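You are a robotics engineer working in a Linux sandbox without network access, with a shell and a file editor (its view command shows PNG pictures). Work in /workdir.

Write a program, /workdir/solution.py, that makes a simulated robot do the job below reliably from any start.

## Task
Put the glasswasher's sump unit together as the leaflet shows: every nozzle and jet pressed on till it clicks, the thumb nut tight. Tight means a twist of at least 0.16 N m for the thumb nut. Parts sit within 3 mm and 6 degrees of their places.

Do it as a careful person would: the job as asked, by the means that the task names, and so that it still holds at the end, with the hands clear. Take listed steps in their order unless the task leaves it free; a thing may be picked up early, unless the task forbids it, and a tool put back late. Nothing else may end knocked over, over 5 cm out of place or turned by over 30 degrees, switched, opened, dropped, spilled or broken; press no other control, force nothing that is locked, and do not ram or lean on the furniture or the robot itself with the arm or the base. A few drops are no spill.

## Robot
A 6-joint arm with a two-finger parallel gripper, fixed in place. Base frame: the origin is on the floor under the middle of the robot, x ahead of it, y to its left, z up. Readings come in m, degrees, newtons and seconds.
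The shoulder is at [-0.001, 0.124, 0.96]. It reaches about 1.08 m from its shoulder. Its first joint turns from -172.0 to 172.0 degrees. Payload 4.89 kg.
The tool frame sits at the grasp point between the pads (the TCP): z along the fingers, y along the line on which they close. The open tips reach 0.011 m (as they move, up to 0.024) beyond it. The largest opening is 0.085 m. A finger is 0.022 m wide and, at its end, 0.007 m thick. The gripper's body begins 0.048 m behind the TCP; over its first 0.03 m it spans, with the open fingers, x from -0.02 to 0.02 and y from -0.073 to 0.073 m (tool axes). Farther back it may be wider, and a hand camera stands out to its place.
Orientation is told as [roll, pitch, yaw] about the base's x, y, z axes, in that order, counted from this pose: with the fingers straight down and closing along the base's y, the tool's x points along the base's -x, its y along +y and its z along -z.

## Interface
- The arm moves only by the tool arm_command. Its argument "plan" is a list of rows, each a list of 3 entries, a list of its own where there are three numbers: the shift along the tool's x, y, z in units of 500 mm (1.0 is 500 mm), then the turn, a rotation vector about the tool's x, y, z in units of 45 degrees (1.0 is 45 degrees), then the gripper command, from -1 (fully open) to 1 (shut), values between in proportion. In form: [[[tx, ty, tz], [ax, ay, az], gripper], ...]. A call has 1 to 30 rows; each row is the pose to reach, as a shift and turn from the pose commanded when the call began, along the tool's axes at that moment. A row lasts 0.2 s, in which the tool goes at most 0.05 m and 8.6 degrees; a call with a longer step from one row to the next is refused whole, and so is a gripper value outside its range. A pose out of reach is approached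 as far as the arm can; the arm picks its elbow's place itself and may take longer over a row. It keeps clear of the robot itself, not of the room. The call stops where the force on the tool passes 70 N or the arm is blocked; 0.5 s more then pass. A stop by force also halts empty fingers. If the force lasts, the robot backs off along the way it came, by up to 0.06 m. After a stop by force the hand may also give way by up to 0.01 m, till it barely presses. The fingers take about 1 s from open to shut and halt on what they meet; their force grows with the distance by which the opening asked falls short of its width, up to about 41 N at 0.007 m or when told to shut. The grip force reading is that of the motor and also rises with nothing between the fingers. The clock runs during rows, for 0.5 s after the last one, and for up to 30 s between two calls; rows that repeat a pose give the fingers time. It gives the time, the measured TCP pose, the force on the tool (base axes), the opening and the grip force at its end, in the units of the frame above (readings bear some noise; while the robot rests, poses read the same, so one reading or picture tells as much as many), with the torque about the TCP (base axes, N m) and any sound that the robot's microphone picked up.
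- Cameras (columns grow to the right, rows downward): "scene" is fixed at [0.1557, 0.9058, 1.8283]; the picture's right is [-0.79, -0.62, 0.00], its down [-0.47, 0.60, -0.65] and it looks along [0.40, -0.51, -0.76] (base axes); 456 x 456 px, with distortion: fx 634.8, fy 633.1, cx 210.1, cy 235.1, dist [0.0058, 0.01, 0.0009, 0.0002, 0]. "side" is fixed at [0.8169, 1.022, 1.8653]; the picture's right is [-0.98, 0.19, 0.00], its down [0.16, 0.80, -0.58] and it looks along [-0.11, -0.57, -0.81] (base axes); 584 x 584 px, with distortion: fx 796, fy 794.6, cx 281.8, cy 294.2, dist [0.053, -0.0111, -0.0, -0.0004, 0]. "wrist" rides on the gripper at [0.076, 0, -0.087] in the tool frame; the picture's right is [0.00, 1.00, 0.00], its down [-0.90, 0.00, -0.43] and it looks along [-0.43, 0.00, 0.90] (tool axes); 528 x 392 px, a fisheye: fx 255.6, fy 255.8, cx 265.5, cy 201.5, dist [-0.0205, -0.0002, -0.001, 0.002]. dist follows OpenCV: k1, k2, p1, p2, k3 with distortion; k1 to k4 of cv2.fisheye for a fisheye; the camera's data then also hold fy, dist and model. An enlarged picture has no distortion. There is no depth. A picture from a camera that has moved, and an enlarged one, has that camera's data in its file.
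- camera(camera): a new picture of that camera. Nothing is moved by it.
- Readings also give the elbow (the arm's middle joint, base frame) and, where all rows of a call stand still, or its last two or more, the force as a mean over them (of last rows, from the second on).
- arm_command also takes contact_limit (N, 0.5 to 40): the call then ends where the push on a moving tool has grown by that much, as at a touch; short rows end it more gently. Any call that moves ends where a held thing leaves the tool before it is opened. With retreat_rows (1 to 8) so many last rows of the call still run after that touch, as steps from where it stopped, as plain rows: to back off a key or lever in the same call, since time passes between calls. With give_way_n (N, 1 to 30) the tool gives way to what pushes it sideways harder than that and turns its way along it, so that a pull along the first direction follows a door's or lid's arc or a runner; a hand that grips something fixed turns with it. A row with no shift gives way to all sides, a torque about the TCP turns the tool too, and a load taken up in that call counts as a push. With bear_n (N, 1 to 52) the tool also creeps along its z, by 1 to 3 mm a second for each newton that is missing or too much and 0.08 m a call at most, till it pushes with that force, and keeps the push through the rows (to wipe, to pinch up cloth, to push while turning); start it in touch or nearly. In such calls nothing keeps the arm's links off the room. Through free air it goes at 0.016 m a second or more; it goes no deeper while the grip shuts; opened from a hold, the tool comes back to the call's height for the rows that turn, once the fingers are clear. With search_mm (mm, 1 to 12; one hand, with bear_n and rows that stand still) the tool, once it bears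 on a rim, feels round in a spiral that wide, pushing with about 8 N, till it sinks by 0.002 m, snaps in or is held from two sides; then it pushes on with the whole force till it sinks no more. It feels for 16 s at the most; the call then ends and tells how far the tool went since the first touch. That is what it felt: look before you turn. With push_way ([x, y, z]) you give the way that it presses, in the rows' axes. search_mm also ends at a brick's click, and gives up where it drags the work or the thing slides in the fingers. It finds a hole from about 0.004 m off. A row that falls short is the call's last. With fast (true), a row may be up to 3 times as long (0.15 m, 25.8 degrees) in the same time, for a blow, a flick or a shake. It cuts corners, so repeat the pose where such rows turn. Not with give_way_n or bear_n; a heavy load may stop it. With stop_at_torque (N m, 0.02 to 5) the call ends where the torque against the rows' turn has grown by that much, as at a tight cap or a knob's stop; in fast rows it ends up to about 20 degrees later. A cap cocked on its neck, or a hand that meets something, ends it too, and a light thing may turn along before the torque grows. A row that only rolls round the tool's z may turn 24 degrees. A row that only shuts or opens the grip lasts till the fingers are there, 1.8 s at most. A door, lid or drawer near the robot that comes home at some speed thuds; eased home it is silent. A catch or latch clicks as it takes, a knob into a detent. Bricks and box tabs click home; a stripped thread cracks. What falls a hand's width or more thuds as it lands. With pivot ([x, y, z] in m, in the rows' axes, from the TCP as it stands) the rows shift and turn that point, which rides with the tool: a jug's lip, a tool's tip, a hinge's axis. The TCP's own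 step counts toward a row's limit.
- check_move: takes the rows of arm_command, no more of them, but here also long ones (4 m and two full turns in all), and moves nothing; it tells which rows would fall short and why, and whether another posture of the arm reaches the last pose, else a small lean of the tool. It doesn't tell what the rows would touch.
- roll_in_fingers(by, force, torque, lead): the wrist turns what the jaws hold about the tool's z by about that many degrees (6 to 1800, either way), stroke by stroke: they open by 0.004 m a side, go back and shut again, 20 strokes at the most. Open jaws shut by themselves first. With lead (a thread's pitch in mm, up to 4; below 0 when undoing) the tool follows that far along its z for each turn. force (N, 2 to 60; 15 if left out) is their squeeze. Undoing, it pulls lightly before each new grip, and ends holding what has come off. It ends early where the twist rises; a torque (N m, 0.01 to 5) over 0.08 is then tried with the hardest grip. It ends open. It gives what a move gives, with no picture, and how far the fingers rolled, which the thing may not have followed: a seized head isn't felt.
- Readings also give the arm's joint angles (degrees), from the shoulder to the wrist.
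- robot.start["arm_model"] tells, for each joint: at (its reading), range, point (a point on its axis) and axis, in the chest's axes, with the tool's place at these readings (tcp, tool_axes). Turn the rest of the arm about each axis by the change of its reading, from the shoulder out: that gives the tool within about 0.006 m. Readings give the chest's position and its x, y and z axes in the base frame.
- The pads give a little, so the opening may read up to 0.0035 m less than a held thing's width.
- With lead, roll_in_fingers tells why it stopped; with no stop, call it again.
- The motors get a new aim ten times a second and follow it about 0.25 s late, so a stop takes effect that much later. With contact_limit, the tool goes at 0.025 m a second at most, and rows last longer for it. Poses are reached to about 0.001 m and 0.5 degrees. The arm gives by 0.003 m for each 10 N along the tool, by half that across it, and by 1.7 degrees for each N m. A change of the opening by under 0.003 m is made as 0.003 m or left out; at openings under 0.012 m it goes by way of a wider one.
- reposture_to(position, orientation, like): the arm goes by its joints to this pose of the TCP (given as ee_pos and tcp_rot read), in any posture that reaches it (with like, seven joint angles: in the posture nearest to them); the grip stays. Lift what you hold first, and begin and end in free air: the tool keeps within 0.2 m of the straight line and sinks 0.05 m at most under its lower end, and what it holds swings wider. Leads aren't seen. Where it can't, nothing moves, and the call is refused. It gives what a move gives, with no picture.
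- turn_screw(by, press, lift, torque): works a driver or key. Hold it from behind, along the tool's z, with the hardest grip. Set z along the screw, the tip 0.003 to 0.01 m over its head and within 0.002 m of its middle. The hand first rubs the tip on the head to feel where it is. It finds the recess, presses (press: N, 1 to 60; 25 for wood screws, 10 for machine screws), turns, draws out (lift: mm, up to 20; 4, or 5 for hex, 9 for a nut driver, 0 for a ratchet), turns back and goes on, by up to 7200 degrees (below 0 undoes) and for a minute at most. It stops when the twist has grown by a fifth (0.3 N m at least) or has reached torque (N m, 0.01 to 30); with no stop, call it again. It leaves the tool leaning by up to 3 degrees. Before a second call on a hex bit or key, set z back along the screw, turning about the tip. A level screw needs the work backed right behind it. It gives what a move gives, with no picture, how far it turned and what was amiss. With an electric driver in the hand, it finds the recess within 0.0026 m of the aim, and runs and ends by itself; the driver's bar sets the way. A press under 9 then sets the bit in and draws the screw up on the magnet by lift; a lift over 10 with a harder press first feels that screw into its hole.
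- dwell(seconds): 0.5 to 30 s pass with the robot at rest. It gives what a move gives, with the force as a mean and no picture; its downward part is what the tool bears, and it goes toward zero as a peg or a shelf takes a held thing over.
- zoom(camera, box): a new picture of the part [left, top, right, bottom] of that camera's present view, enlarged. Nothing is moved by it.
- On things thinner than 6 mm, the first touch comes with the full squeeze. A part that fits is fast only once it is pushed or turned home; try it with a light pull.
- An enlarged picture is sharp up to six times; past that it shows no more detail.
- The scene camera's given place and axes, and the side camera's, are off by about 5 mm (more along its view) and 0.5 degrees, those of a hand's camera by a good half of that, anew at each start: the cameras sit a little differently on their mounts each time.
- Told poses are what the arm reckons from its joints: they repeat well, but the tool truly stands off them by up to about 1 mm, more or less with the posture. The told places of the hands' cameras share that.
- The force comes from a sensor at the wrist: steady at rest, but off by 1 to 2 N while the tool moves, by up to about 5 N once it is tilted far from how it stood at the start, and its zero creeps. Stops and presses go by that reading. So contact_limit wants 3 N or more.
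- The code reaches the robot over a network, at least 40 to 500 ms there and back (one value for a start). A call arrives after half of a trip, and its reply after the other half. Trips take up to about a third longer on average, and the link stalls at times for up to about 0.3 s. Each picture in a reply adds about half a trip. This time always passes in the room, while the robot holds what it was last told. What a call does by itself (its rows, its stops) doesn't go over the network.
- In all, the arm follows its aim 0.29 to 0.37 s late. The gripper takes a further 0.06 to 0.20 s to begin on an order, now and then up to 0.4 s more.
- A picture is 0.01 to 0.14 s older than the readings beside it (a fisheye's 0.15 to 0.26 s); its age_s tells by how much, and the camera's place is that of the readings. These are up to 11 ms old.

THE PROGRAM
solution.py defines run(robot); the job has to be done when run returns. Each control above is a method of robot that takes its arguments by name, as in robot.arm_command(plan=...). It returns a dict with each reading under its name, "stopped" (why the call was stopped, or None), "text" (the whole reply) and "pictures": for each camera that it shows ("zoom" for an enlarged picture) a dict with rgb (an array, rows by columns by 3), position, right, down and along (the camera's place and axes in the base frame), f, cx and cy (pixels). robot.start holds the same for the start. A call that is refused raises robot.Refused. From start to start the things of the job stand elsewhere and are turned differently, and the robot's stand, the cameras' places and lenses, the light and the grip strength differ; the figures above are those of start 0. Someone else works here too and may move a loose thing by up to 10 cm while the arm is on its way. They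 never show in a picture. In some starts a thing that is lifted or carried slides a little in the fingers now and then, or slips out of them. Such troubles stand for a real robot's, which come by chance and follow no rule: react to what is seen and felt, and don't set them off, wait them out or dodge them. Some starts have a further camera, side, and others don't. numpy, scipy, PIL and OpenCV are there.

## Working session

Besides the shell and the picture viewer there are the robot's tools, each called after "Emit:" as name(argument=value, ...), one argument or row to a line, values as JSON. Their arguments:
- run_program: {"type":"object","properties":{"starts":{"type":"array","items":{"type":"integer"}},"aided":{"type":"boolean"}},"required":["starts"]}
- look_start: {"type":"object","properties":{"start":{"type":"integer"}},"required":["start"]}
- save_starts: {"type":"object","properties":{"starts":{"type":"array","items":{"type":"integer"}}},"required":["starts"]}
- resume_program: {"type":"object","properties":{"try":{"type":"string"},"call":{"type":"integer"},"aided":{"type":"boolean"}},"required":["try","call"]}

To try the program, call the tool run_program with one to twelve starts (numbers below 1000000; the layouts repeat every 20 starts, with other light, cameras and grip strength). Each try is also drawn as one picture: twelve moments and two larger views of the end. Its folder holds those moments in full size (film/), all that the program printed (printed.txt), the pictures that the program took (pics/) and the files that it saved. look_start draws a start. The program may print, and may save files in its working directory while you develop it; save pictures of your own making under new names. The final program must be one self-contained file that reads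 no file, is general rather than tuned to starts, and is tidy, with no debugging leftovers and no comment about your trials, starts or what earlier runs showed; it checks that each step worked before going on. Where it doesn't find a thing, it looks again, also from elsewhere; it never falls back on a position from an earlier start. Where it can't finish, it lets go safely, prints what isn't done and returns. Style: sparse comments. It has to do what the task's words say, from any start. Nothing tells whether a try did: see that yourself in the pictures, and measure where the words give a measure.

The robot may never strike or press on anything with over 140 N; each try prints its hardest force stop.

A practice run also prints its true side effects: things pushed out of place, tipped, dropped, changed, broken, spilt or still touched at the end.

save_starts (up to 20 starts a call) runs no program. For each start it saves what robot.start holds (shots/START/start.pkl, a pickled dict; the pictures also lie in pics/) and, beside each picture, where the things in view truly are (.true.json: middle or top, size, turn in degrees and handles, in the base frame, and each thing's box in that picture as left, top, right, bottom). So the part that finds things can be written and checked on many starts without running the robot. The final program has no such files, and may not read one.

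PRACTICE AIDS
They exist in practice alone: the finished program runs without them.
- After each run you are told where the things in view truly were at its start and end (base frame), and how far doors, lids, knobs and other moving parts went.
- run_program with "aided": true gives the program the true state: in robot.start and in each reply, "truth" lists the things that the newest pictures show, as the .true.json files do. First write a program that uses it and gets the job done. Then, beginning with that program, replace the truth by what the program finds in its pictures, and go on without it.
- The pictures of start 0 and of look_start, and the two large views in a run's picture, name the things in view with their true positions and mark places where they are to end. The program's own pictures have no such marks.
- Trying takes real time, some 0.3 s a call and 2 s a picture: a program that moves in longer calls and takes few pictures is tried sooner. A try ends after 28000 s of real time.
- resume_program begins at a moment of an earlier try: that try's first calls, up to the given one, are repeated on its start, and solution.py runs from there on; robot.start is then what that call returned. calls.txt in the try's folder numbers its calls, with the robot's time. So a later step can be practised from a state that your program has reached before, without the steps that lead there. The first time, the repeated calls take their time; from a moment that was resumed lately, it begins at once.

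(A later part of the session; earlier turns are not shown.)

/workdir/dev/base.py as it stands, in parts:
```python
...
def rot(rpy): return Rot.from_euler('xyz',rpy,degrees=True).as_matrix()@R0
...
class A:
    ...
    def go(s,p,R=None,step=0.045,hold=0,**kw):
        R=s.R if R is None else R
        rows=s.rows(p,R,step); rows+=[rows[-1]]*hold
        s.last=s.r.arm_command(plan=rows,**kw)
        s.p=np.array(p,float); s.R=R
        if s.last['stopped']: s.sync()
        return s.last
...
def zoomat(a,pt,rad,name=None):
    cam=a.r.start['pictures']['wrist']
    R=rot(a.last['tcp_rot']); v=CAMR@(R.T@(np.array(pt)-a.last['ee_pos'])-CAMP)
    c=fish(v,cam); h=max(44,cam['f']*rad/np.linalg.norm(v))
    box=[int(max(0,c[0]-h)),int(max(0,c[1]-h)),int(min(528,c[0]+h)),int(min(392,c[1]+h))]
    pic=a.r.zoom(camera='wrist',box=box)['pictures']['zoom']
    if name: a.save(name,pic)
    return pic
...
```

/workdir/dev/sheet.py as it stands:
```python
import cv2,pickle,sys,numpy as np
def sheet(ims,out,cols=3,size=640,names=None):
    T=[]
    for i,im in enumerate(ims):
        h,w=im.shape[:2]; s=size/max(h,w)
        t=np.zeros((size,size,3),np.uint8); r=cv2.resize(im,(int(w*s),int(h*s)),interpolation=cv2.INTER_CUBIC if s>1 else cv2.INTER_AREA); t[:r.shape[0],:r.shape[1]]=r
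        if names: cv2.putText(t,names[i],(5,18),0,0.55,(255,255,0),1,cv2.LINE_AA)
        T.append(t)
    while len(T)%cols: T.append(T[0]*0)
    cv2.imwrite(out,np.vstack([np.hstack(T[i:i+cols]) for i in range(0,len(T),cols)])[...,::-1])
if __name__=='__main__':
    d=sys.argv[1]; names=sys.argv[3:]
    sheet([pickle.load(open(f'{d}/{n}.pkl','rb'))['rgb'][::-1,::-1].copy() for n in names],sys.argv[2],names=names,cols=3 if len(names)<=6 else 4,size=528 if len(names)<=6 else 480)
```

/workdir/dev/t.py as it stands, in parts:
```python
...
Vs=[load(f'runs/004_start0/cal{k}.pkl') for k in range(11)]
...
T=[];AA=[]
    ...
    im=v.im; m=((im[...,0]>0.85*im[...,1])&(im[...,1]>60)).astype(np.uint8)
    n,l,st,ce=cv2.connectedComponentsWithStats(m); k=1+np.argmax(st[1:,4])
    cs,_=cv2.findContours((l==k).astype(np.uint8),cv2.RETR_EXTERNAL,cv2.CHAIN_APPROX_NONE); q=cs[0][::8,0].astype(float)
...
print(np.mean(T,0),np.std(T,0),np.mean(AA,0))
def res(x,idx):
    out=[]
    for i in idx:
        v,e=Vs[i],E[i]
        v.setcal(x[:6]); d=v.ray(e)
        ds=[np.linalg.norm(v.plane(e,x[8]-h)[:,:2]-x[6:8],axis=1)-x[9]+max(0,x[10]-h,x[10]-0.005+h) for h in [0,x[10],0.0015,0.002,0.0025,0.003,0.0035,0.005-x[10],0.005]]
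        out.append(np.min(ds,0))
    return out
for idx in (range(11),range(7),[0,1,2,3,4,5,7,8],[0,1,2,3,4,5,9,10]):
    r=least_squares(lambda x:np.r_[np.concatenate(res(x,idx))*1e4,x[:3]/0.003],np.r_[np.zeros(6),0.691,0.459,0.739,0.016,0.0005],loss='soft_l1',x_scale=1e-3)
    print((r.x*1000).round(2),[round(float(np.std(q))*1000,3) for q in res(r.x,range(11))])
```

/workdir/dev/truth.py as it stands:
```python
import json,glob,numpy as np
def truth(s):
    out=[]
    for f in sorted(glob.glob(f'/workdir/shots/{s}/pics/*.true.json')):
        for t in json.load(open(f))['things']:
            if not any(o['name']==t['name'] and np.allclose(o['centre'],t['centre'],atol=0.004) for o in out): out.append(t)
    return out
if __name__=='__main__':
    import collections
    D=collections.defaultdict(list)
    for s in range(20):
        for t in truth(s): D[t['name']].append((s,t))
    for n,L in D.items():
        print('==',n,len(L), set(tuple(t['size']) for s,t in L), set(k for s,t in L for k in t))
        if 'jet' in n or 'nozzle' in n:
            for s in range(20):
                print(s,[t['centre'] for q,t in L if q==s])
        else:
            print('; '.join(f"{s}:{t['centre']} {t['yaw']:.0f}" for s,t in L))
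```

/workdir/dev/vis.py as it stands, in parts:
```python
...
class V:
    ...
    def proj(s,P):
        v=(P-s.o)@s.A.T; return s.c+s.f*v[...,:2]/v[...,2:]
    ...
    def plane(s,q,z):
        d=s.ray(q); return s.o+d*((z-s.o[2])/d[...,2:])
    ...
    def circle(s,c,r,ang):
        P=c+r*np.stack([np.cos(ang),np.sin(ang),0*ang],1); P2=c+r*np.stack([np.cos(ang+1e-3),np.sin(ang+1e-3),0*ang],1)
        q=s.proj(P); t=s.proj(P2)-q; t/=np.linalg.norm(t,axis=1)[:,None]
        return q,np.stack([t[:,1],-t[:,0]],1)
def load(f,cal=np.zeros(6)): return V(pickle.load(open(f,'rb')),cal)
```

```bash
cd /workdir; sed -i 's/^def res(x,idx):/sheet(ims,"dev\/a.png",6,300)\ndef res(x,idx):/; s/x\[10\]/0.0005/g; s/0.016,0.0005\]/0.016]/' dev/t.py; python3 dev/t.py
```

```text
[ 0.07574905 -0.00027152 -0.08736943] [0.00019645 0.00018173 0.00012794] [[-6.62358942e-05  9.99999268e-01 -6.75510417e-04]
 [-9.02477520e-01 -3.50762636e-04 -4.30735078e-01]
 [-4.30735437e-01  5.81095563e-04  9.02477275e-01]]
[-1.2000e-01 -3.6000e-01  1.6930e+02 -1.0500e+01  7.7900e+00 -1.8826e+02
  6.8669e+02  4.4494e+02  7.4114e+02  1.3750e+01] [4.799, 6.746, 4.903, 0.853, 0.774, 0.48, 0.517, 0.121, 1.072, 1.15, 1.435]
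[-3.0000e-01  9.7000e-01  2.5976e+02 -9.1780e+01 -7.2000e+00  3.7020e+01
  6.9057e+02  4.5801e+02  7.7065e+02  1.2280e+01] [0.419, 0.245, 0.395, 0.283, 0.26, 0.338, 0.456, 6.911, 5.765, 5.431, 5.589]
[  -0.94    8.47  146.51 -118.15   74.3   419.05  691.37  439.17  762.51
   19.08] [5.089, 5.265, 4.784, 0.573, 0.226, 0.22, 0.25, 0.338, 1.522, 1.093, 1.722]
[-3.8000e-01  1.2000e-01  1.6650e+02  2.7000e-01 -8.3700e+00  1.8771e+02
  6.9446e+02  4.4378e+02  7.4150e+02  1.4810e+01] [5.013, 6.77, 5.21, 0.667, 0.292, 0.287, 0.313, 0.254, 1.529, 1.25, 1.654]
```

View /workdir/dev/a.png

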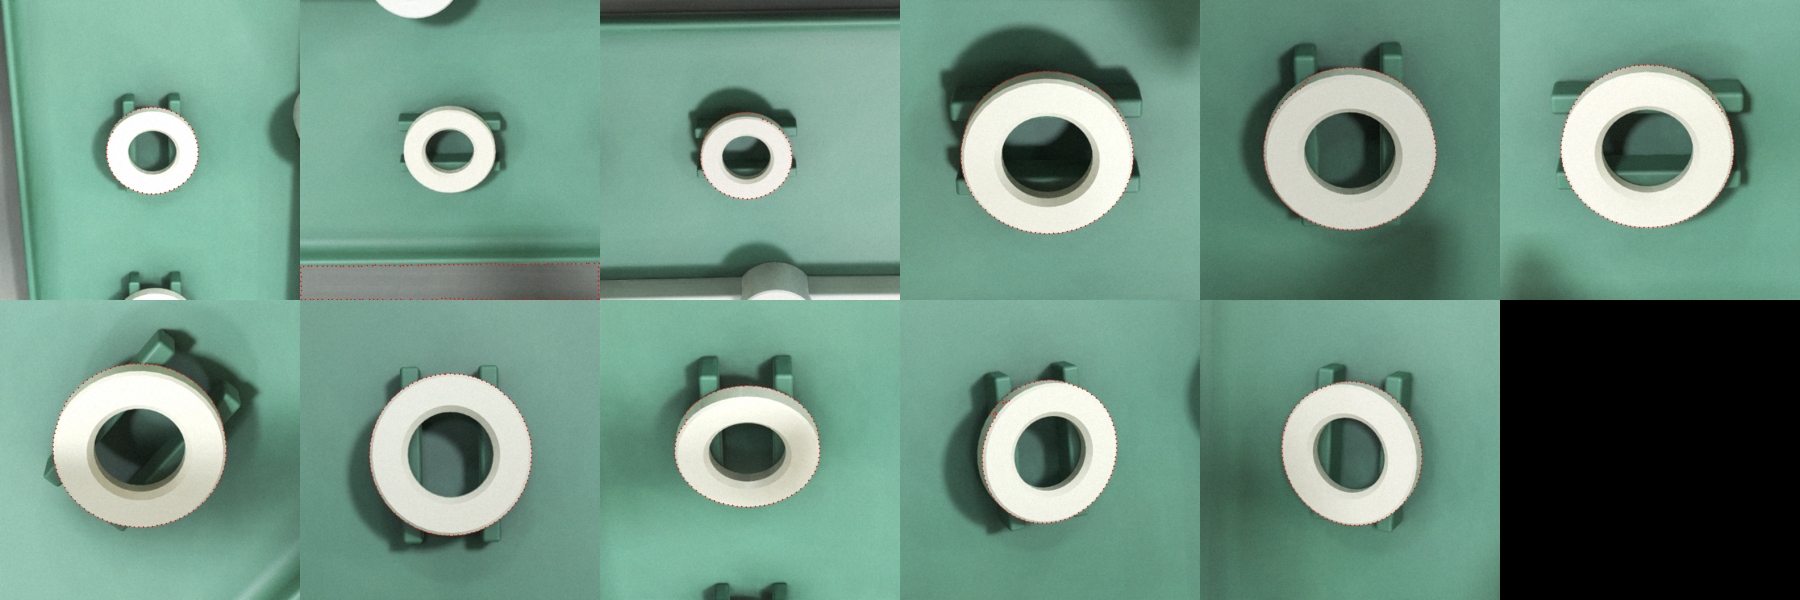

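```bash
cd /workdir; sed -i 's/k=1+np.argmax(st\[1:,4\])/k=1+np.argmax(st[1:,4]*(np.linalg.norm(ce[1:]-264,axis=1)<60))/' dev/t.py; sed -i '1a np.set_printoptions(suppress=True,linewidth=200)' dev/t.py; python3 dev/t.py
```

```text
[ 0.07574905 -0.00027152 -0.08736943] [0.00019645 0.00018173 0.00012794] [[-0.00006624  0.99999927 -0.00067551]
 [-0.90247752 -0.00035076 -0.43073508]
 [-0.43073544  0.0005811   0.90247727]]
[  1.44  -1.06   1.13   0.87  -0.25  10.16 691.21 460.08 740.18  15.96] [0.159, 0.252, 0.485, 0.237, 0.227, 0.161, 0.057, 0.114, 0.19, 0.492, 0.1]
[  1.53  -0.36  -0.79   0.77   0.14  14.84 691.21 460.05 741.78  16.  ] [0.15, 0.27, 0.496, 0.237, 0.232, 0.144, 0.045, 0.541, 0.42, 0.404, 0.522]
[  1.42  -1.03   1.31   0.53  -0.29  -0.25 691.25 460.08 739.98  15.97] [0.143, 0.243, 0.48, 0.241, 0.223, 0.193, 0.102, 0.085, 0.183, 0.522, 0.129]
[  1.47  -1.     0.87   0.86  -0.17  54.86 691.21 460.1  740.37  15.96] [0.139, 0.231, 0.444, 0.232, 0.242, 0.18, 0.125, 0.162, 0.244, 0.47, 0.084]
```

```bash
cd /workdir; cat >> dev/t.py <<'E'
r=least_squares(lambda x:np.r_[np.concatenate(res(x,range(11)))*1e4,x[:3]/0.003,x[3:6]/0.001],np.r_[np.zeros(6),0.691,0.459,0.739,0.016],x_scale=1e-3)
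x=r.x; print(x*1000)
for i in range(11):
    q=least_squares(lambda y:res(np.r_[x[:6],y[:2],x[8],y[2]],[i])[0]*1e4,[0.691,0.46,0.016],loss='soft_l1',x_scale=1e-3)
    v=Vs[i]; R=rot(v.pic['rpy'])
    print(i,((q.x-x[[6,7,9]])*1000).round(2),np.std(q.fun).round(2),v.pic['ee'],v.pic['rpy'],(T[i]*1000).round(2),(Rot.from_matrix(AA[i]@np.mean(AA,0).T).as_rotvec()*1000).round(2),v.f,v.c)
E
python3 dev/t.py | tail -12
```

```text
[  1.34414145  -0.94465793   1.80622044   0.8706633   -0.77815321   1.22713292 691.25416124 460.16030238 740.4487718   15.83657664]
0 [0.08 0.1  0.09] 0.93 [0.6381, 0.4591, 0.9227] [-0.1, 0.0, -0.1] [ 76.    -0.49 -87.5 ] [ 0.81 -0.55  0.34] 1500.6 [267. 267.]
1 [0.23 0.19 0.05] 1.53 [0.6908, 0.5117, 0.9224] [-0.1, 0.2, -89.9] [ 75.91  -0.02 -87.44] [-0.85 -0.02 -0.61] 1500.6 [267. 267.]
2 [ 0.25 -0.01  0.08] 3.46 [0.6912, 0.4057, 0.9224] [-0.1, 0.1, 89.9] [ 76.15  -0.58 -87.27] [0.94 1.02 0.79] 1500.6 [260.7 267. ]
3 [-0.05 -0.18  0.04] 2.47 [0.6905, 0.4657, 0.7959] [-0.1, 0.1, 89.9] [ 75.65  -0.38 -87.27] [1.17 1.22 0.36] 1500.6 [273.2 260.7]
4 [-0.26 -0.18  0.03] 2.19 [0.6975, 0.4589, 0.7963] [0.0, 0.0, -0.1] [ 75.7   -0.23 -87.3 ] [-0.27 -0.64 -0.69] 1500.6 [267.  260.7]
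5 [-0.06 -0.19  0.02] 1.24 [0.6907, 0.4522, 0.7966] [0.1, 0.2, -89.8] [ 75.41  -0.19 -87.24] [-1.6   0.74 -0.61] 1500.6 [267. 267.]
6 [-0.08 -0.09  0.01] 0.33 [0.6857, 0.4539, 0.7961] [-0.2, 0.0, -139.9] [ 75.66  -0.26 -87.2 ] [-1.    0.17  1.25] 1500.6 [267. 267.]
7 [0.13 0.05 0.09] 0.2 [0.721, 0.4582, 0.7982] [-0.1, 25.1, -0.2] [ 75.7   -0.06 -87.34] [ 1.17 -0.46 -0.41] 1500.6 [260.7 260.7]
8 [-0.2  -0.09  0.05] 1.86 [0.6635, 0.4585, 0.8187] [0.1, -14.8, -0.1] [ 75.63  -0.01 -87.63] [-0.62 -0.51 -0.36] 1500.6 [260.7 260.7]
9 [-0.22  0.06 -0.1 ] 4.06 [0.6987, 0.4274, 0.8172] [22.0, 9.9, -0.2] [ 75.82  -0.41 -87.38] [-0.72 -0.09  0.98] 1500.6 [267. 267.]
10 [ 0.11 -0.    0.06] 0.4 [0.6985, 0.4903, 0.8171] [-22.1, 9.8, 0.0] [ 75.63  -0.35 -87.51] [ 0.97 -0.88 -1.03] 1500.6 [260.7 267. ]
```

```bash
cd /workdir; cat dev/base.py > solution.py; cat >> solution.py <<'E'
def run(robot):
    a=A(robot)
    def v(name,pt,rad,top,yaws=(0,),more=()):
        pt=np.array(pt)
        for yaw in yaws:
            R=rot([0,0,yaw])
            a.go([a.p[0],a.p[1],max(a.p[2],0.93)])
            for k,off in enumerate((-0.076,0.035)):
                p=pt+R[:,0]*off
                if k==0: a.go([p[0],p[1],0.93],R)
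                r=a.go([p[0],p[1],top+0.04],R,hold=2); print(name,r['stopped'])
                zoomat(a,pt,rad,f'{name}_{yaw}_{k}')
                for n,q,rr in more: zoomat(a,q,rr,f'{n}_{yaw}_{k}')
    v('spin',[0.666,0.241,0.87],0.02,0.878,(0,-90),[('sockA',[0.62,0.325,0.745],0.04),('sockB',[0.62,0.16,0.745],0.04),('boss',[0.666,0.241,0.77],0.04)])
    v('washhub',[0.679,0.593,0.745],0.028,0.755,(0,))
    v('rinsehub',[0.68,0.525,0.74],0.028,0.755,(0,))
    for i,d in enumerate((-0.115,-0.06,0.06,0.115)):
        v(f'wp{i}',[0.679+d,0.593+d*0.017,0.748],0.02,0.755,(-90,))
    for i,d in enumerate((-0.11,-0.055,0.055,0.11)):
        v(f'rp{i}',[0.68+d,0.525+d*0.017,0.745],0.02,0.755,(-90,))
    v('bush',[0.507,0.227,0.728],0.02,0.745)
    v('nozzle',[0.497,0.13,0.728],0.02,0.745)
    v('jet',[0.502,-0.004,0.728],0.02,0.74)
    v('filter',[0.775,0.006,0.75],0.035,0.765,(90,))
    v('nut',[0.70,-0.06,0.734],0.025,0.76)
    v('strainer',[0.824,0.201,0.745],0.035,0.77,(60,))
E
```

```text
(no output)
```

Emit:
run_program(
  starts=[0],
)

```text
start 0: the program ran to its end; ended at 141 s after 120 calls; force stops 2, the hardest at 240 N; side effects: none; picture: runs/005_start0/film.png
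truly, at the start (base frame, m): sump plate middle [0.666, 0.241, 0.799], turned -90.0 degrees; fine filter middle [0.775, 0.006, 0.744], turned -90.0 degrees; scrap strainer middle [0.824, 0.201, 0.74], turned -10.0 degrees; overflow pipe middle [0.533, -0.24, 0.745], turned -111.0 degrees; bearing ring middle [0.766, 0.461, 0.736], turned -89.0 degrees; wash arm middle [0.679, 0.593, 0.739], turned -179.0 degrees; spacer bush middle [0.507, 0.227, 0.728], turned 177.0 degrees; rinse arm middle [0.68, 0.525, 0.737], turned -179.0 degrees; bearing ring middle [0.691, 0.459, 0.736], turned -89.0 degrees; wash nozzle middle [0.792, -0.225, 0.728], turned -5.0 degrees; wash nozzle middle [0.489, -0.072, 0.728], turned 21.0 degrees; wash nozzle middle [0.497, 0.13, 0.728], turned 137.0 degrees; wash nozzle middle [0.927, -0.076, 0.728], turned 100.0 degrees; rinse jet middle [0.502, -0.004, 0.728], turned 46.0 degrees; rinse jet middle [0.548, -0.029, 0.734], turned 91.0 degrees; rinse jet middle [0.648, -0.225, 0.728], turned 67.0 degrees
truly, at the end (base frame, m): sump plate middle [0.666, 0.241, 0.799], turned -90.0 degrees; fine filter middle [0.775, 0.006, 0.744], turned -90.0 degrees; scrap strainer middle [0.824, 0.201, 0.74], turned -10.0 degrees; overflow pipe middle [0.533, -0.24, 0.745], turned -111.0 degrees; bearing ring middle [0.766, 0.461, 0.736], turned -89.0 degrees; wash arm middle [0.678, 0.602, 0.739], turned -169.0 degrees; spacer bush middle [0.507, 0.227, 0.728], turned 177.0 degrees; rinse arm middle [0.682, 0.557, 0.737], turned -158.0 degrees; bearing ring middle [0.691, 0.459, 0.736], turned -89.0 degrees; wash nozzle middle [0.792, -0.225, 0.728], turned -5.0 degrees; wash nozzle middle [0.489, -0.072, 0.728], turned 21.0 degrees; wash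 nozzle middle [0.497, 0.13, 0.728], turned 137.0 degrees; wash nozzle middle [0.927, -0.076, 0.728], turned 100.0 degrees; rinse jet middle [0.502, -0.004, 0.728], turned 46.0 degrees; rinse jet middle [0.548, -0.029, 0.734], turned 91.0 degrees; rinse jet middle [0.648, -0.225, 0.728], turned 67.0 degrees
spin None
spin None
spin None
spin None
washhub None
washhub None
rinsehub None
rinsehub None
wp0 None
wp0 None
wp1 None
wp1 None
wp2 None
wp2 None
wp3 None
wp3 None
rp0 stopped in row 5: the force on the tool passed its limit at 128 N (the readings are from after the stop); the commanded pose is now the measured one
rp0 None
rp1 None
rp1 None
rp2 None
rp2 None
rp3 None
rp3 None
bush stopped in row 4: the force on the tool passed its limit at 240 N (the readings are from after the stop); the commanded pose is now the measured one
bush None
nozzle None
nozzle None
jet None
jet None
filter None
filter None
nut None
nut None
strainer None
strainer None
```

```bash
cd /workdir; python3 - <<'E'
import pickle,glob,os
for f in sorted(glob.glob('runs/005_start0/*.pkl')):
    d=pickle.load(open(f,'rb'))
    if 'sock' not in f and 'boss' not in f: print(os.path.basename(f),d['ee'],d['rpy'])
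E
```

```text
bush_0_0.pkl [0.5821, 0.2255, 0.7541] [0.1, 0.4, 0.0]
bush_0_1.pkl [0.4726, 0.2263, 0.7844] [0.3, 0.3, 0.1]
filter_90_0.pkl [0.7762, 0.0821, 0.803] [0.3, 0.0, 89.9]
filter_90_1.pkl [0.7757, -0.0298, 0.8027] [0.3, 0.0, 89.8]
jet_0_0.pkl [0.5789, -0.0039, 0.7781] [0.2, 0.3, 0.1]
jet_0_1.pkl [0.4681, -0.004, 0.7786] [0.2, 0.3, 0.1]
nozzle_0_0.pkl [0.5733, 0.1293, 0.7837] [0.3, 0.3, 0.1]
nozzle_0_1.pkl [0.4625, 0.1296, 0.7843] [0.3, 0.2, 0.1]
nut_0_0.pkl [0.7772, -0.06, 0.7978] [0.1, 0.3, 0.0]
nut_0_1.pkl [0.6662, -0.0603, 0.7981] [0.1, 0.2, 0.0]
rinsehub_0_0.pkl [0.7463, 0.5096, 0.794] [0.2, -0.3, -4.3]
rinsehub_0_1.pkl [0.6358, 0.518, 0.7944] [0.2, -0.3, -4.3]
rp0_-90_0.pkl [0.5649, 0.4105, 0.7392] [5.2, 1.6, -94.7]
rp0_-90_1.pkl [0.5691, 0.5576, 0.7966] [-0.6, -0.1, -89.7]
rp1_-90_0.pkl [0.6248, 0.4476, 0.7954] [-0.6, -0.1, -89.8]
rp1_-90_1.pkl [0.6238, 0.5589, 0.7956] [-0.6, -0.1, -89.8]
rp2_-90_0.pkl [0.7345, 0.4501, 0.7951] [-0.6, -0.1, -89.8]
rp2_-90_1.pkl [0.7343, 0.5611, 0.795] [-0.6, -0.1, -89.8]
rp3_-90_0.pkl [0.7896, 0.4512, 0.7944] [-0.6, -0.1, -89.8]
rp3_-90_1.pkl [0.7891, 0.5619, 0.7942] [-0.6, -0.1, -89.7]
spin_-90_0.pkl [0.6658, 0.1651, 0.9184] [-0.1, 0.0, -89.9]
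spin_-90_1.pkl [0.6656, 0.2759, 0.9179] [-0.1, 0.0, -89.9]
spin_0_0.pkl [0.7423, 0.2405, 0.9181] [0.0, -0.1, 0.0]
spin_0_1.pkl [0.6308, 0.2401, 0.9179] [0.1, -0.1, 0.0]
strainer_60_0.pkl [0.8628, 0.2667, 0.8078] [0.1, -0.2, 60.0]
strainer_60_1.pkl [0.8074, 0.1704, 0.8077] [0.1, -0.2, 60.0]
washhub_0_0.pkl [0.7498, 0.5779, 0.795] [0.2, -0.3, -4.3]
washhub_0_1.pkl [0.6395, 0.5857, 0.7946] [0.3, -0.3, -4.3]
wp0_-90_0.pkl [0.5541, 0.5134, 0.7937] [0.1, 0.1, -94.1]
wp0_-90_1.pkl [0.5619, 0.6242, 0.7945] [0.1, 0.1, -94.1]
wp1_-90_0.pkl [0.6092, 0.5106, 0.7938] [0.1, 0.1, -94.1]
wp1_-90_1.pkl [0.6168, 0.6213, 0.7944] [0.1, 0.1, -94.1]
wp2_-90_0.pkl [0.7291, 0.5035, 0.7944] [0.1, 0.1, -94.1]
wp2_-90_1.pkl [0.7368, 0.6147, 0.7944] [0.1, 0.1, -94.1]
wp3_-90_0.pkl [0.783, 0.5002, 0.7485] [0.3, 0.2, -94.1]
wp3_-90_1.pkl [0.7866, 0.5772, 0.7506] [0.3, 0.5, -94.0]
```

```bash
cd /workdir; cat > dev/prof.py <<'E'
from vis import *
from scipy.ndimage import maximum_filter
np.set_printoptions(suppress=True,linewidth=200)
CAL=np.array([1.40,-1.0,1.4,0.8,-0.4,0])*1e-3
def L(n,run='005'): 
    v=load(f'runs/{run}_start0/{n}.pkl',CAL); im=np.log(v.im+12)
    v.gx=cv2.Sobel(im,cv2.CV_32F,1,0)/8; v.gy=cv2.Sobel(im,cv2.CV_32F,0,1)/8; return v
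ang=np.linspace(0,2*np.pi,120,endpoint=False); U=np.stack([np.cos(ang),np.sin(ang),0*ang],1)
def score(v,C,r):
    C=np.atleast_2d(C); r=np.broadcast_to(r,len(C))
    _,n=v.circle(C.mean(0),r.mean(),ang); out=[]
    for i in range(0,len(C),8000):
        q=v.proj(C[i:i+8000,None]+r[i:i+8000,None,None]*U).astype(np.float32)
        gx=cv2.remap(v.gx,q[...,0],q[...,1],1); gy=cv2.remap(v.gy,q[...,0],q[...,1],1)
        a=np.linalg.norm(gx*n[:,:1]+gy*n[:,1:],axis=2); b=np.linalg.norm(gx*n[:,1:]-gy*n[:,:1],axis=2)
        a=np.maximum(a-2*b,0); out.append((a/(a+0.04)).mean(1))
    return np.concatenate(out)
def axis(vs,c,r,dr=0.001,dz=0.002):
    from scipy.optimize import minimize
    best=None; g=np.arange(-1,1.01,0.1)
    X=np.array(np.meshgrid(c[0]+g*0.002,c[1]+g*0.002,c[2]+g[::2]*dz,r+g[::2]*dr)).reshape(4,-1).T
    s=sum(score(v,X[:,:3],X[:,3]) for v in vs); x=X[np.argmax(s)]
    r=minimize(lambda y:-sum(score(v,(x+y*1e-3)[:3],x[3]+y[3]*1e-3)[0] for v in vs),np.zeros(4),method='Nelder-Mead',options=dict(initial_simplex=np.r_[np.zeros((1,4)),np.eye(4)*0.1]))
    return x+r.x*1e-3,-r.fun/len(vs)
def acc(vs,c,rmax,z0,z1,name,n=12):
    rr,zz=np.meshgrid(np.arange(0.0008,rmax,0.0001),np.arange(z0,z1,0.0002))
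    C=np.c_[np.tile(c[:2],(rr.size,1)),zz.ravel()]
    S=[score(v,C,rr.ravel()).reshape(rr.shape) for v in vs]; s=np.mean(S,0)
    pk=np.argwhere((s==maximum_filter(s,(7,5)))); pk=sorted(pk,key=lambda k:-s[tuple(k)])[:n]
    print(name,' '.join(f'({rr[tuple(k)]*1e3:.1f},{(zz[tuple(k)]-c[2])*1e3:.1f}):{s[tuple(k)]:.2f}' for k in pk))
if __name__=='__main__':
    for name,ns,c,r,rmax,h in [('spin',['spin_0_0','spin_0_1','spin_-90_0','spin_-90_1'],[0.666,0.242,0.879],0.005,0.01,0.02),
        ('wash',['washhub_0_0','washhub_0_1'],[0.679,0.594,0.753],0.02,0.022,0.028),
        ('rinse',['rinsehub_0_0','rinsehub_0_1'],[0.68,0.526,0.749],0.015,0.018,0.024),
        ('bush',['bush_0_1'],[0.507,0.228,0.737],0.0125,0.015,0.018),
        ('nozzle',['nozzle_0_0','nozzle_0_1'],[0.497,0.131,0.737],0.003,0.012,0.018),
        ('jet',['jet_0_0','jet_0_1'],[0.502,-0.003,0.737],0.002,0.01,0.018),
        ('filter',['filter_90_0','filter_90_1'],[0.775,0.007,0.763],0.0245,0.027,0.038),
        ('strainer',['strainer_60_0','strainer_60_1'],[0.824,0.202,0.745],0.025,0.027,0.028)]:
        vs=[L(n) for n in ns]+([L('bush','003')] if name=='bush' else [])
        x,s=axis(vs,c,r); print(name,(x*1000).round(2),round(s,2))
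        acc(vs,x,rmax,x[2]-h,x[2]+(0.02 if name=='strainer' else 0.003),name)
E
python3 dev/prof.py;  python3 dev/sheet.py runs/005_start0 dev/a.png spin_0_0 spin_-90_1 sockA_0_0 sockB_0_1 boss_0_1 wp1_-90_0 wp1_-90_1 nut_0_0 nozzle_0_0 jet_0_0 strainer_60_0 washhub_0_0
```

```text
spin [666.04 240.99 876.85   4.93] 0.51
spin (8.0,-12.0):0.63 (3.6,1.2):0.58 (6.5,-10.4):0.58 (4.0,-11.6):0.57 (5.0,-1.0):0.56 (4.1,-13.6):0.55 (5.3,-9.4):0.54 (5.4,-11.8):0.53 (4.2,-17.4):0.53 (3.9,-8.4):0.52 (3.9,-6.8):0.52 (5.1,-3.8):0.52
wash [678.91 593.75 751.01  20.39] 0.57
wash (8.5,-0.6):0.82 (20.4,-0.0):0.57 (8.3,2.2):0.53 (9.7,0.8):0.53 (8.3,1.4):0.51 (8.2,-17.2):0.41 (8.0,-15.2):0.36 (19.4,3.0):0.34 (9.5,-1.8):0.32 (8.4,-20.4):0.31 (21.1,-4.4):0.30 (6.6,-3.4):0.29
rinse [680.09 525.75 746.48  15.54] 0.74
rinse (8.5,-0.6):0.88 (15.5,-0.0):0.73 (9.7,0.8):0.50 (8.4,-18.0):0.45 (8.3,-16.6):0.44 (8.3,-15.8):0.44 (8.1,2.4):0.36 (8.7,-20.6):0.36 (8.3,-9.4):0.33 (9.9,-2.2):0.32 (9.1,-23.2):0.30 (8.2,-11.2):0.30
bush [506.78 226.82 736.66  12.92] 0.83
bush (8.5,-0.6):0.84 (12.9,-0.0):0.83 (9.7,0.8):0.71 (12.4,0.8):0.59 (10.9,2.4):0.44 (11.4,-17.6):0.38 (12.7,-15.0):0.36 (12.0,-1.4):0.32 (10.6,-3.0):0.32 (9.9,-2.2):0.31 (5.6,-10.6):0.29 (4.8,-9.4):0.29
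nozzle [496.9  130.58 736.68   2.9 ] 0.92
nozzle (2.9,-0.0):0.92 (7.0,-0.2):0.70 (3.0,-5.6):0.52 (3.0,-7.2):0.51 (3.2,-13.4):0.50 (3.3,-16.6):0.49 (3.0,-2.6):0.49 (2.8,2.8):0.48 (3.1,-9.8):0.48 (3.1,-10.8):0.48 (7.3,-5.4):0.46 (8.0,-18.0):0.45
jet [502.05  -3.73 736.93   1.42] 0.89
jet (1.4,-0.0):0.89 (4.5,-0.2):0.69 (1.4,3.0):0.55 (1.5,-3.8):0.52 (1.5,-7.4):0.49 (1.6,-13.0):0.48 (1.5,-5.6):0.47 (1.5,-12.0):0.47 (1.6,-11.2):0.47 (1.5,-9.0):0.47 (1.5,-10.0):0.47 (1.6,-16.0):0.46
filter [775.38   6.47 762.53  24.94] 0.78
filter (21.7,-0.8):0.86 (24.9,-0.0):0.78 (22.9,0.6):0.64 (21.1,2.4):0.59 (22.3,-4.2):0.59 (22.1,-3.2):0.59 (25.2,-1.8):0.58 (25.8,-4.6):0.53 (24.4,3.0):0.52 (18.6,-9.4):0.52 (23.4,-2.6):0.51 (18.2,-6.2):0.51
strainer [824.81 201.93 747.5   24.96] 0.71
strainer (25.0,-0.0):0.71 (6.0,12.8):0.58 (4.8,13.8):0.52 (1.7,-15.6):0.43 (5.3,-1.2):0.42 (26.7,-10.6):0.42 (25.6,-4.0):0.41 (26.0,-6.4):0.40 (26.5,-9.4):0.40 (26.3,-8.2):0.40 (25.8,-5.2):0.40 (6.5,0.8):0.37
```

View /workdir/dev/a.png

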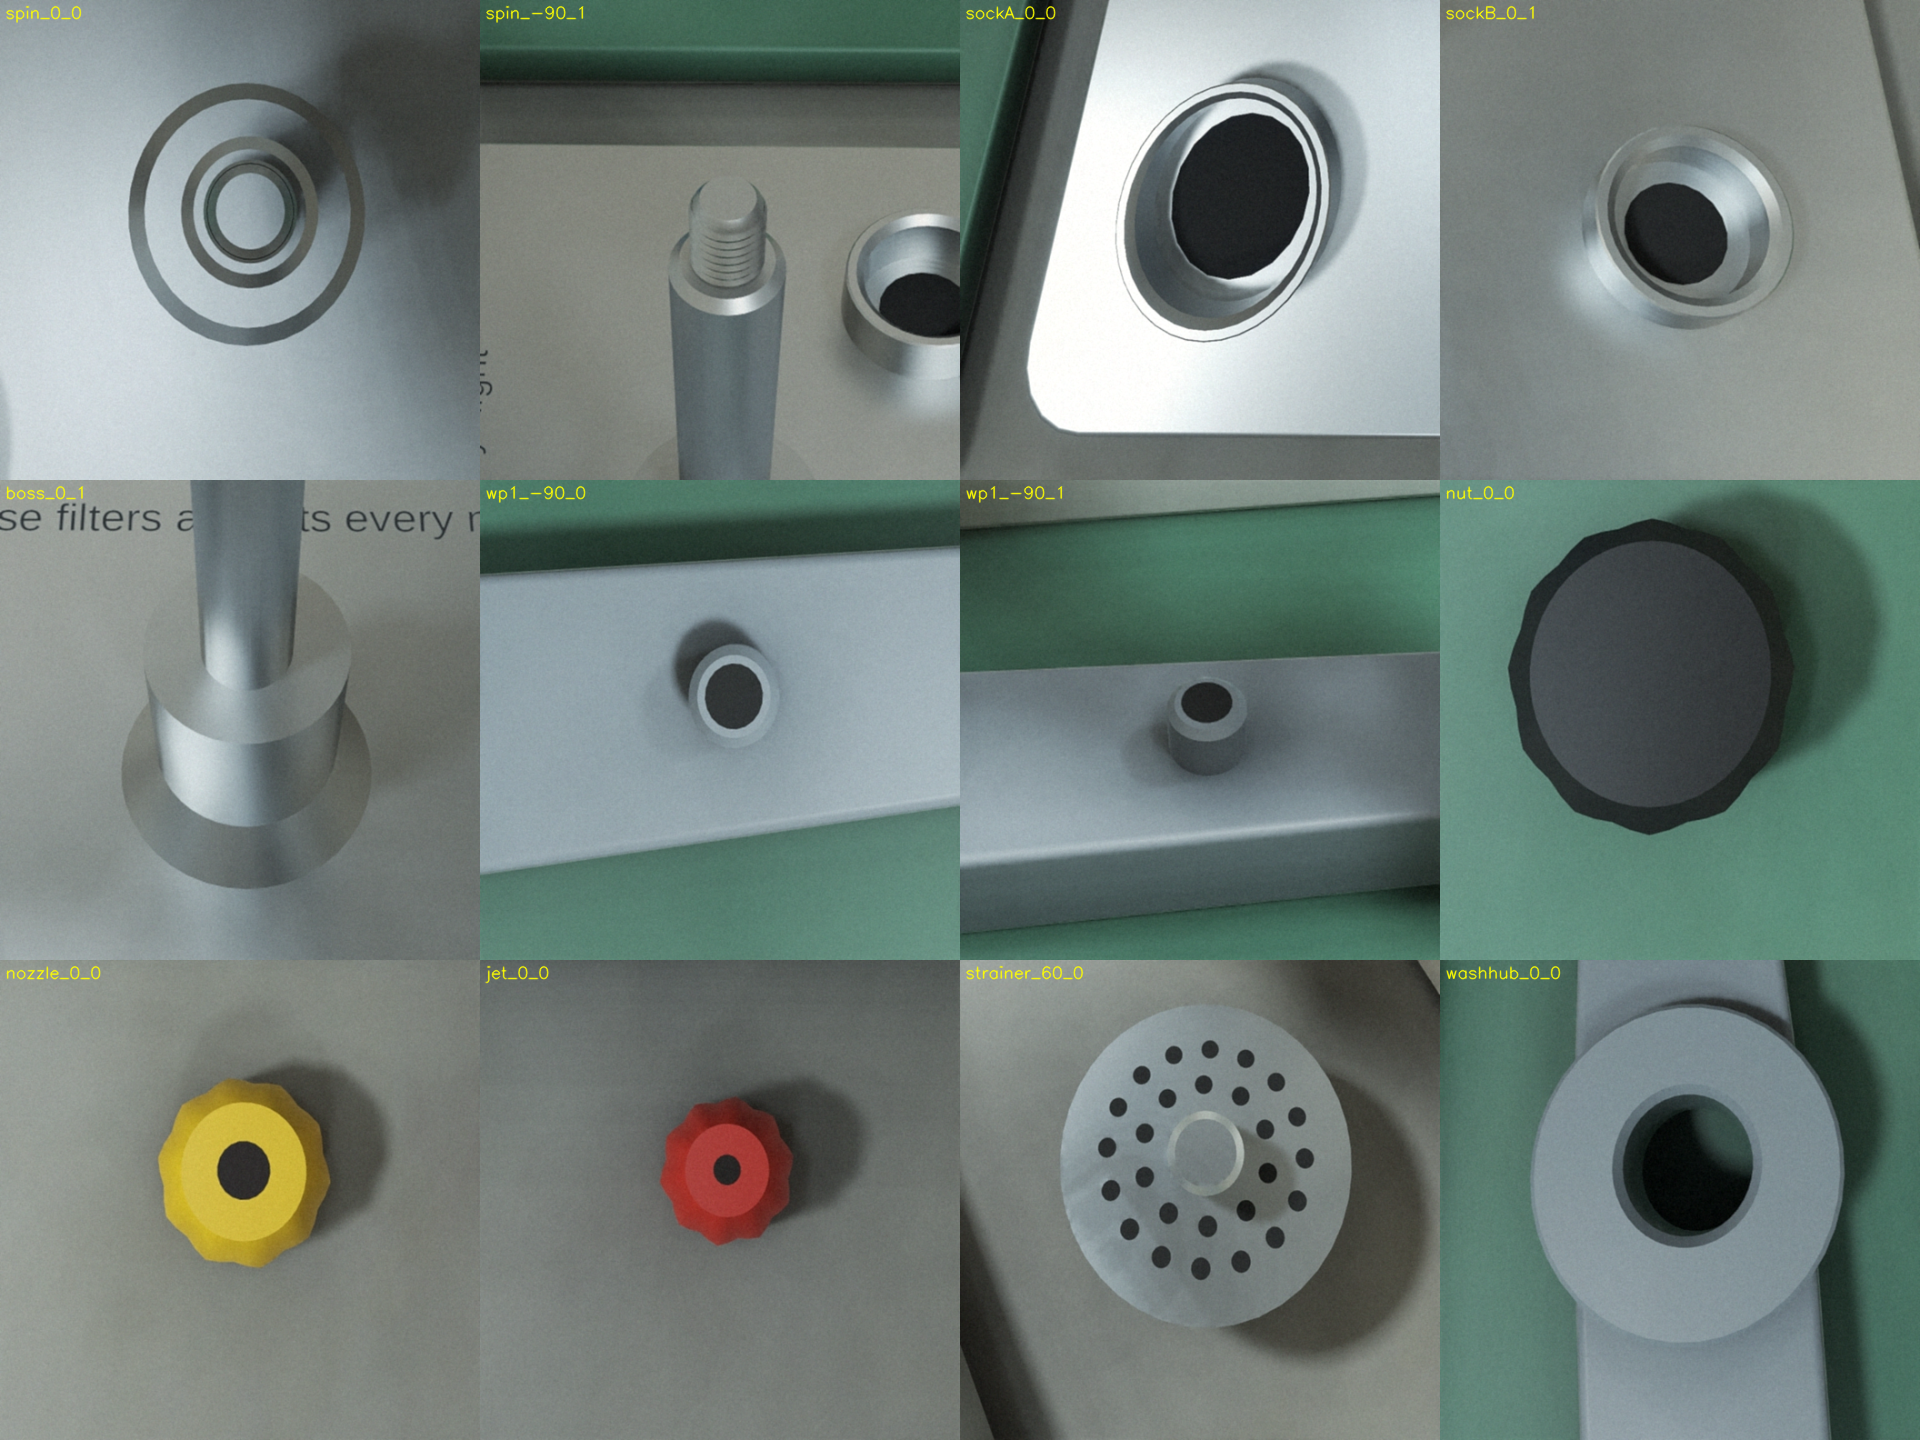

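```bash
cd /workdir; cat > dev/t.py <<'E'
from prof import *
def dark(v,amin=50,frac=0.5):
    g=v.im.mean(2); bg=cv2.morphologyEx(g,cv2.MORPH_CLOSE,np.ones((201,201),np.uint8)) 
    m=(g<frac*bg).astype(np.uint8); m=cv2.morphologyEx(m,cv2.MORPH_OPEN,np.ones((5,5),np.uint8))
    out=[]
    for c in cv2.findContours(m,cv2.RETR_EXTERNAL,cv2.CHAIN_APPROX_NONE)[0]:
        if len(c)<20: continue
        e=cv2.fitEllipse(c); a=np.pi*e[1][0]*e[1][1]/4
        if a>amin and abs(cv2.contourArea(c)/a-1)<0.04: out.append((np.array(e[0]),a))
    return out
def tri(vs,qs):
    M=0;b=0
    for v,q in zip(vs,qs):
        d=v.ray(q); d/=np.linalg.norm(d); P=np.eye(3)-np.outer(d,d); M=M+P; b=b+P@v.o
    return np.linalg.solve(M,b)
def near(v,frac=.5): return min(dark(v,frac=frac),key=lambda e:np.linalg.norm(e[0]-264))[0]
for n,r in (('sockA',0.02),('sockB',0.011)):
    vs=[L(f'{n}_{y}_{k}') for y in (0,-90) for k in (0,1)]+[L('sock1' if n=='sockA' else 'sock2','003')]
    c=tri(vs[:2],[near(v,.3) for v in vs[:2]]); x,s=axis(vs,c,r,dz=0.005); print(n,c,(x*1000).round(2),s); acc(vs,x,r+0.013,x[2]-0.004,x[2]+0.02,n)
vs=[L(f'boss_{y}_1') for y in (0,-90)]+[L('spin_0_0'),L('spin_-90_0'),L('spindle','003')]
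acc(vs,np.array([0.66604,0.24099,0.7207]),0.025,0.73,0.81,'boss')
for n,r in [(f'wp{i}',0.003) for i in range(3)]+[(f'rp{i}',0.002) for i in (2,3)]:
  try:
    vs=[L(f'{n}_-90_{k}') for k in (0,1)]
    c=tri(vs,[near(v) for v in vs]); x,s=axis(vs,c,r); print(n,(x*1000).round(2),s); acc(vs,x,0.006,x[2]-0.01,x[2]+0.001,n,6)
  except Exception as e: print(n,e)
vs=[L('nut_0_0'),L('nut_0_1'),L('nut','003')]; c=vs[0].plane(near(vs[0],.62),0.745); x,s=axis(vs,c,0.015,dz=0.005); print('nut',x*1000,s); acc(vs,x,0.02,0.72,0.75,'nut')
vs=[L(f'cal{k}','004') for k in range(3,11)]; x,s=axis(vs,[0.6912,0.46,0.739],0.016); print('ring',x*1000,s); acc(vs,x,0.018,0.73,0.742,'ring')
v=L('strainer_60_0'); P=np.array([v.plane(q,0.7477) for q,a in dark(v)])-[0.82481,0.20193,0]; print(sorted(np.hypot(P[:,0],P[:,1]).round(4).tolist()))
# pegs from single views
v=L('wash','003')
ims=[]
from geo import ortho
def orth(v,o,ex,ey,w,h,res,grid):
    u,t=np.meshgrid(np.arange(-w/2,w/2,res),np.arange(-h/2,h/2,res)); q=v.proj(np.array(o)+u[...,None]*np.array(ex)+t[...,None]*np.array(ey)).astype(np.float32)
    im=cv2.remap(v.pic['rgb'],q[...,0],q[...,1],cv2.INTER_CUBIC); k=int(round(grid/res)); im[::k]=(255,0,0); im[:,::k]=(255,0,0); return im
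e=np.array([1,0.017,0]);f=np.array([-0.017,1,0])
cv2.imwrite('dev/a.png',np.vstack([orth(v,[0.6801,0.5258,0.748],e,f,0.3,0.06,0.0002,0.01),orth(v,[0.6789,0.5938,0.752],e,f,0.3,0.06,0.0002,0.01)])[...,::-1])
v=L('rinsepeg','003'); q=near(v,.4); print([v.plane(q,z) for z in (0.746,0.748,0.75)])
E
python3 dev/t.py
```

```text
sockA [0.60943576 0.32344791 0.77982347] [611.58 321.36 774.99  18.99] 0.1250443526505564
sockA (24.8,-2.4):0.17 (24.8,-3.6):0.16 (27.2,-2.6):0.16 (17.7,-2.6):0.16 (18.1,-3.4):0.15 (1.6,8.8):0.15 (17.4,-1.6):0.15 (26.7,-0.2):0.15 (16.7,0.4):0.15 (17.1,-0.6):0.15 (0.8,11.0):0.14 (29.2,-4.0):0.14
sockB [0.61590377 0.15656998 0.7427491 ] [616.04 156.32 742.6   11.37] 0.8217848647855227
sockB (11.4,-0.0):0.82 (16.6,11.8):0.63 (18.6,14.0):0.60 (20.7,13.2):0.45 (21.1,13.6):0.45 (19.2,16.4):0.39 (15.2,3.8):0.32 (13.6,7.2):0.31 (12.7,5.0):0.31 (14.7,5.2):0.30 (21.3,0.8):0.28 (16.0,6.2):0.28
boss (18.0,75.5):0.45 (8.0,75.5):0.40 (22.9,18.5):0.36 (23.2,14.9):0.36 (23.4,13.1):0.36 (20.7,43.9):0.35 (18.3,71.3):0.34 (21.0,40.3):0.34 (18.5,69.5):0.34 (18.6,67.9):0.34 (18.7,66.9):0.33 (18.8,65.5):0.33
wp0 [563.79 592.13 753.11   3.11] 0.9161834534084345
wp0 (3.1,-0.0):0.92 (3.2,-3.8):0.56 (5.0,-1.2):0.49 (4.0,1.0):0.48 (4.0,-1.2):0.47 (3.3,-5.6):0.46
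wp1 [619.09 592.81 753.27   3.12] 0.915891528501255
wp1 (3.1,-0.0):0.92 (3.3,-3.8):0.46 (5.0,-1.2):0.46 (4.0,-1.2):0.45 (3.9,1.0):0.44 (3.8,-10.0):0.40
wp2 [739.12 594.94 753.48   3.11] 0.9104453283951297
wp2 (3.1,-0.0):0.91 (4.0,-0.0):0.46 (5.0,-1.2):0.45 (3.6,-3.6):0.40 (4.4,-9.4):0.35 (5.1,-8.0):0.35
rp2 min() iterable argument is empty
rp3 min() iterable argument is empty
nut [702.48987978 -55.540894   747.01369278  13.97219672] 0.5246867210261796
nut (16.6,-3.2):0.53 (14.0,-0.0):0.52 (16.4,-20.6):0.36 (14.6,-6.4):0.34 (15.8,-21.4):0.33 (13.7,2.8):0.30 (14.2,-2.6):0.30 (14.3,-3.4):0.30 (18.4,-17.0):0.29 (15.8,-15.4):0.22 (15.9,-16.4):0.22 (15.2,-1.4):0.22
ring [691.18640636 460.02828562 739.60778382  16.00225775] 0.8227287083230777
ring (8.5,-0.6):0.87 (16.0,-0.0):0.82 (8.1,-2.0):0.66 (8.4,-2.8):0.65 (16.2,-3.0):0.50 (9.7,0.6):0.42 (6.6,-5.6):0.27 (9.8,-5.8):0.25 (5.8,2.2):0.23 (12.8,-8.8):0.23 (14.5,-8.2):0.22 (5.8,-7.4):0.22
[0.0109, 0.0109, 0.0109, 0.0109, 0.011, 0.011, 0.011, 0.011, 0.011, 0.011, 0.0169, 0.0169, 0.0169, 0.0169, 0.0169, 0.0169, 0.0169, 0.017, 0.017, 0.017, 0.017, 0.017, 0.017, 0.017, 0.017, 0.017]
[array([0.73678607, 0.52913168, 0.746     ]), array([0.7359396 , 0.52780329, 0.748     ]), array([0.73509313, 0.52647489, 0.75      ])]
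```

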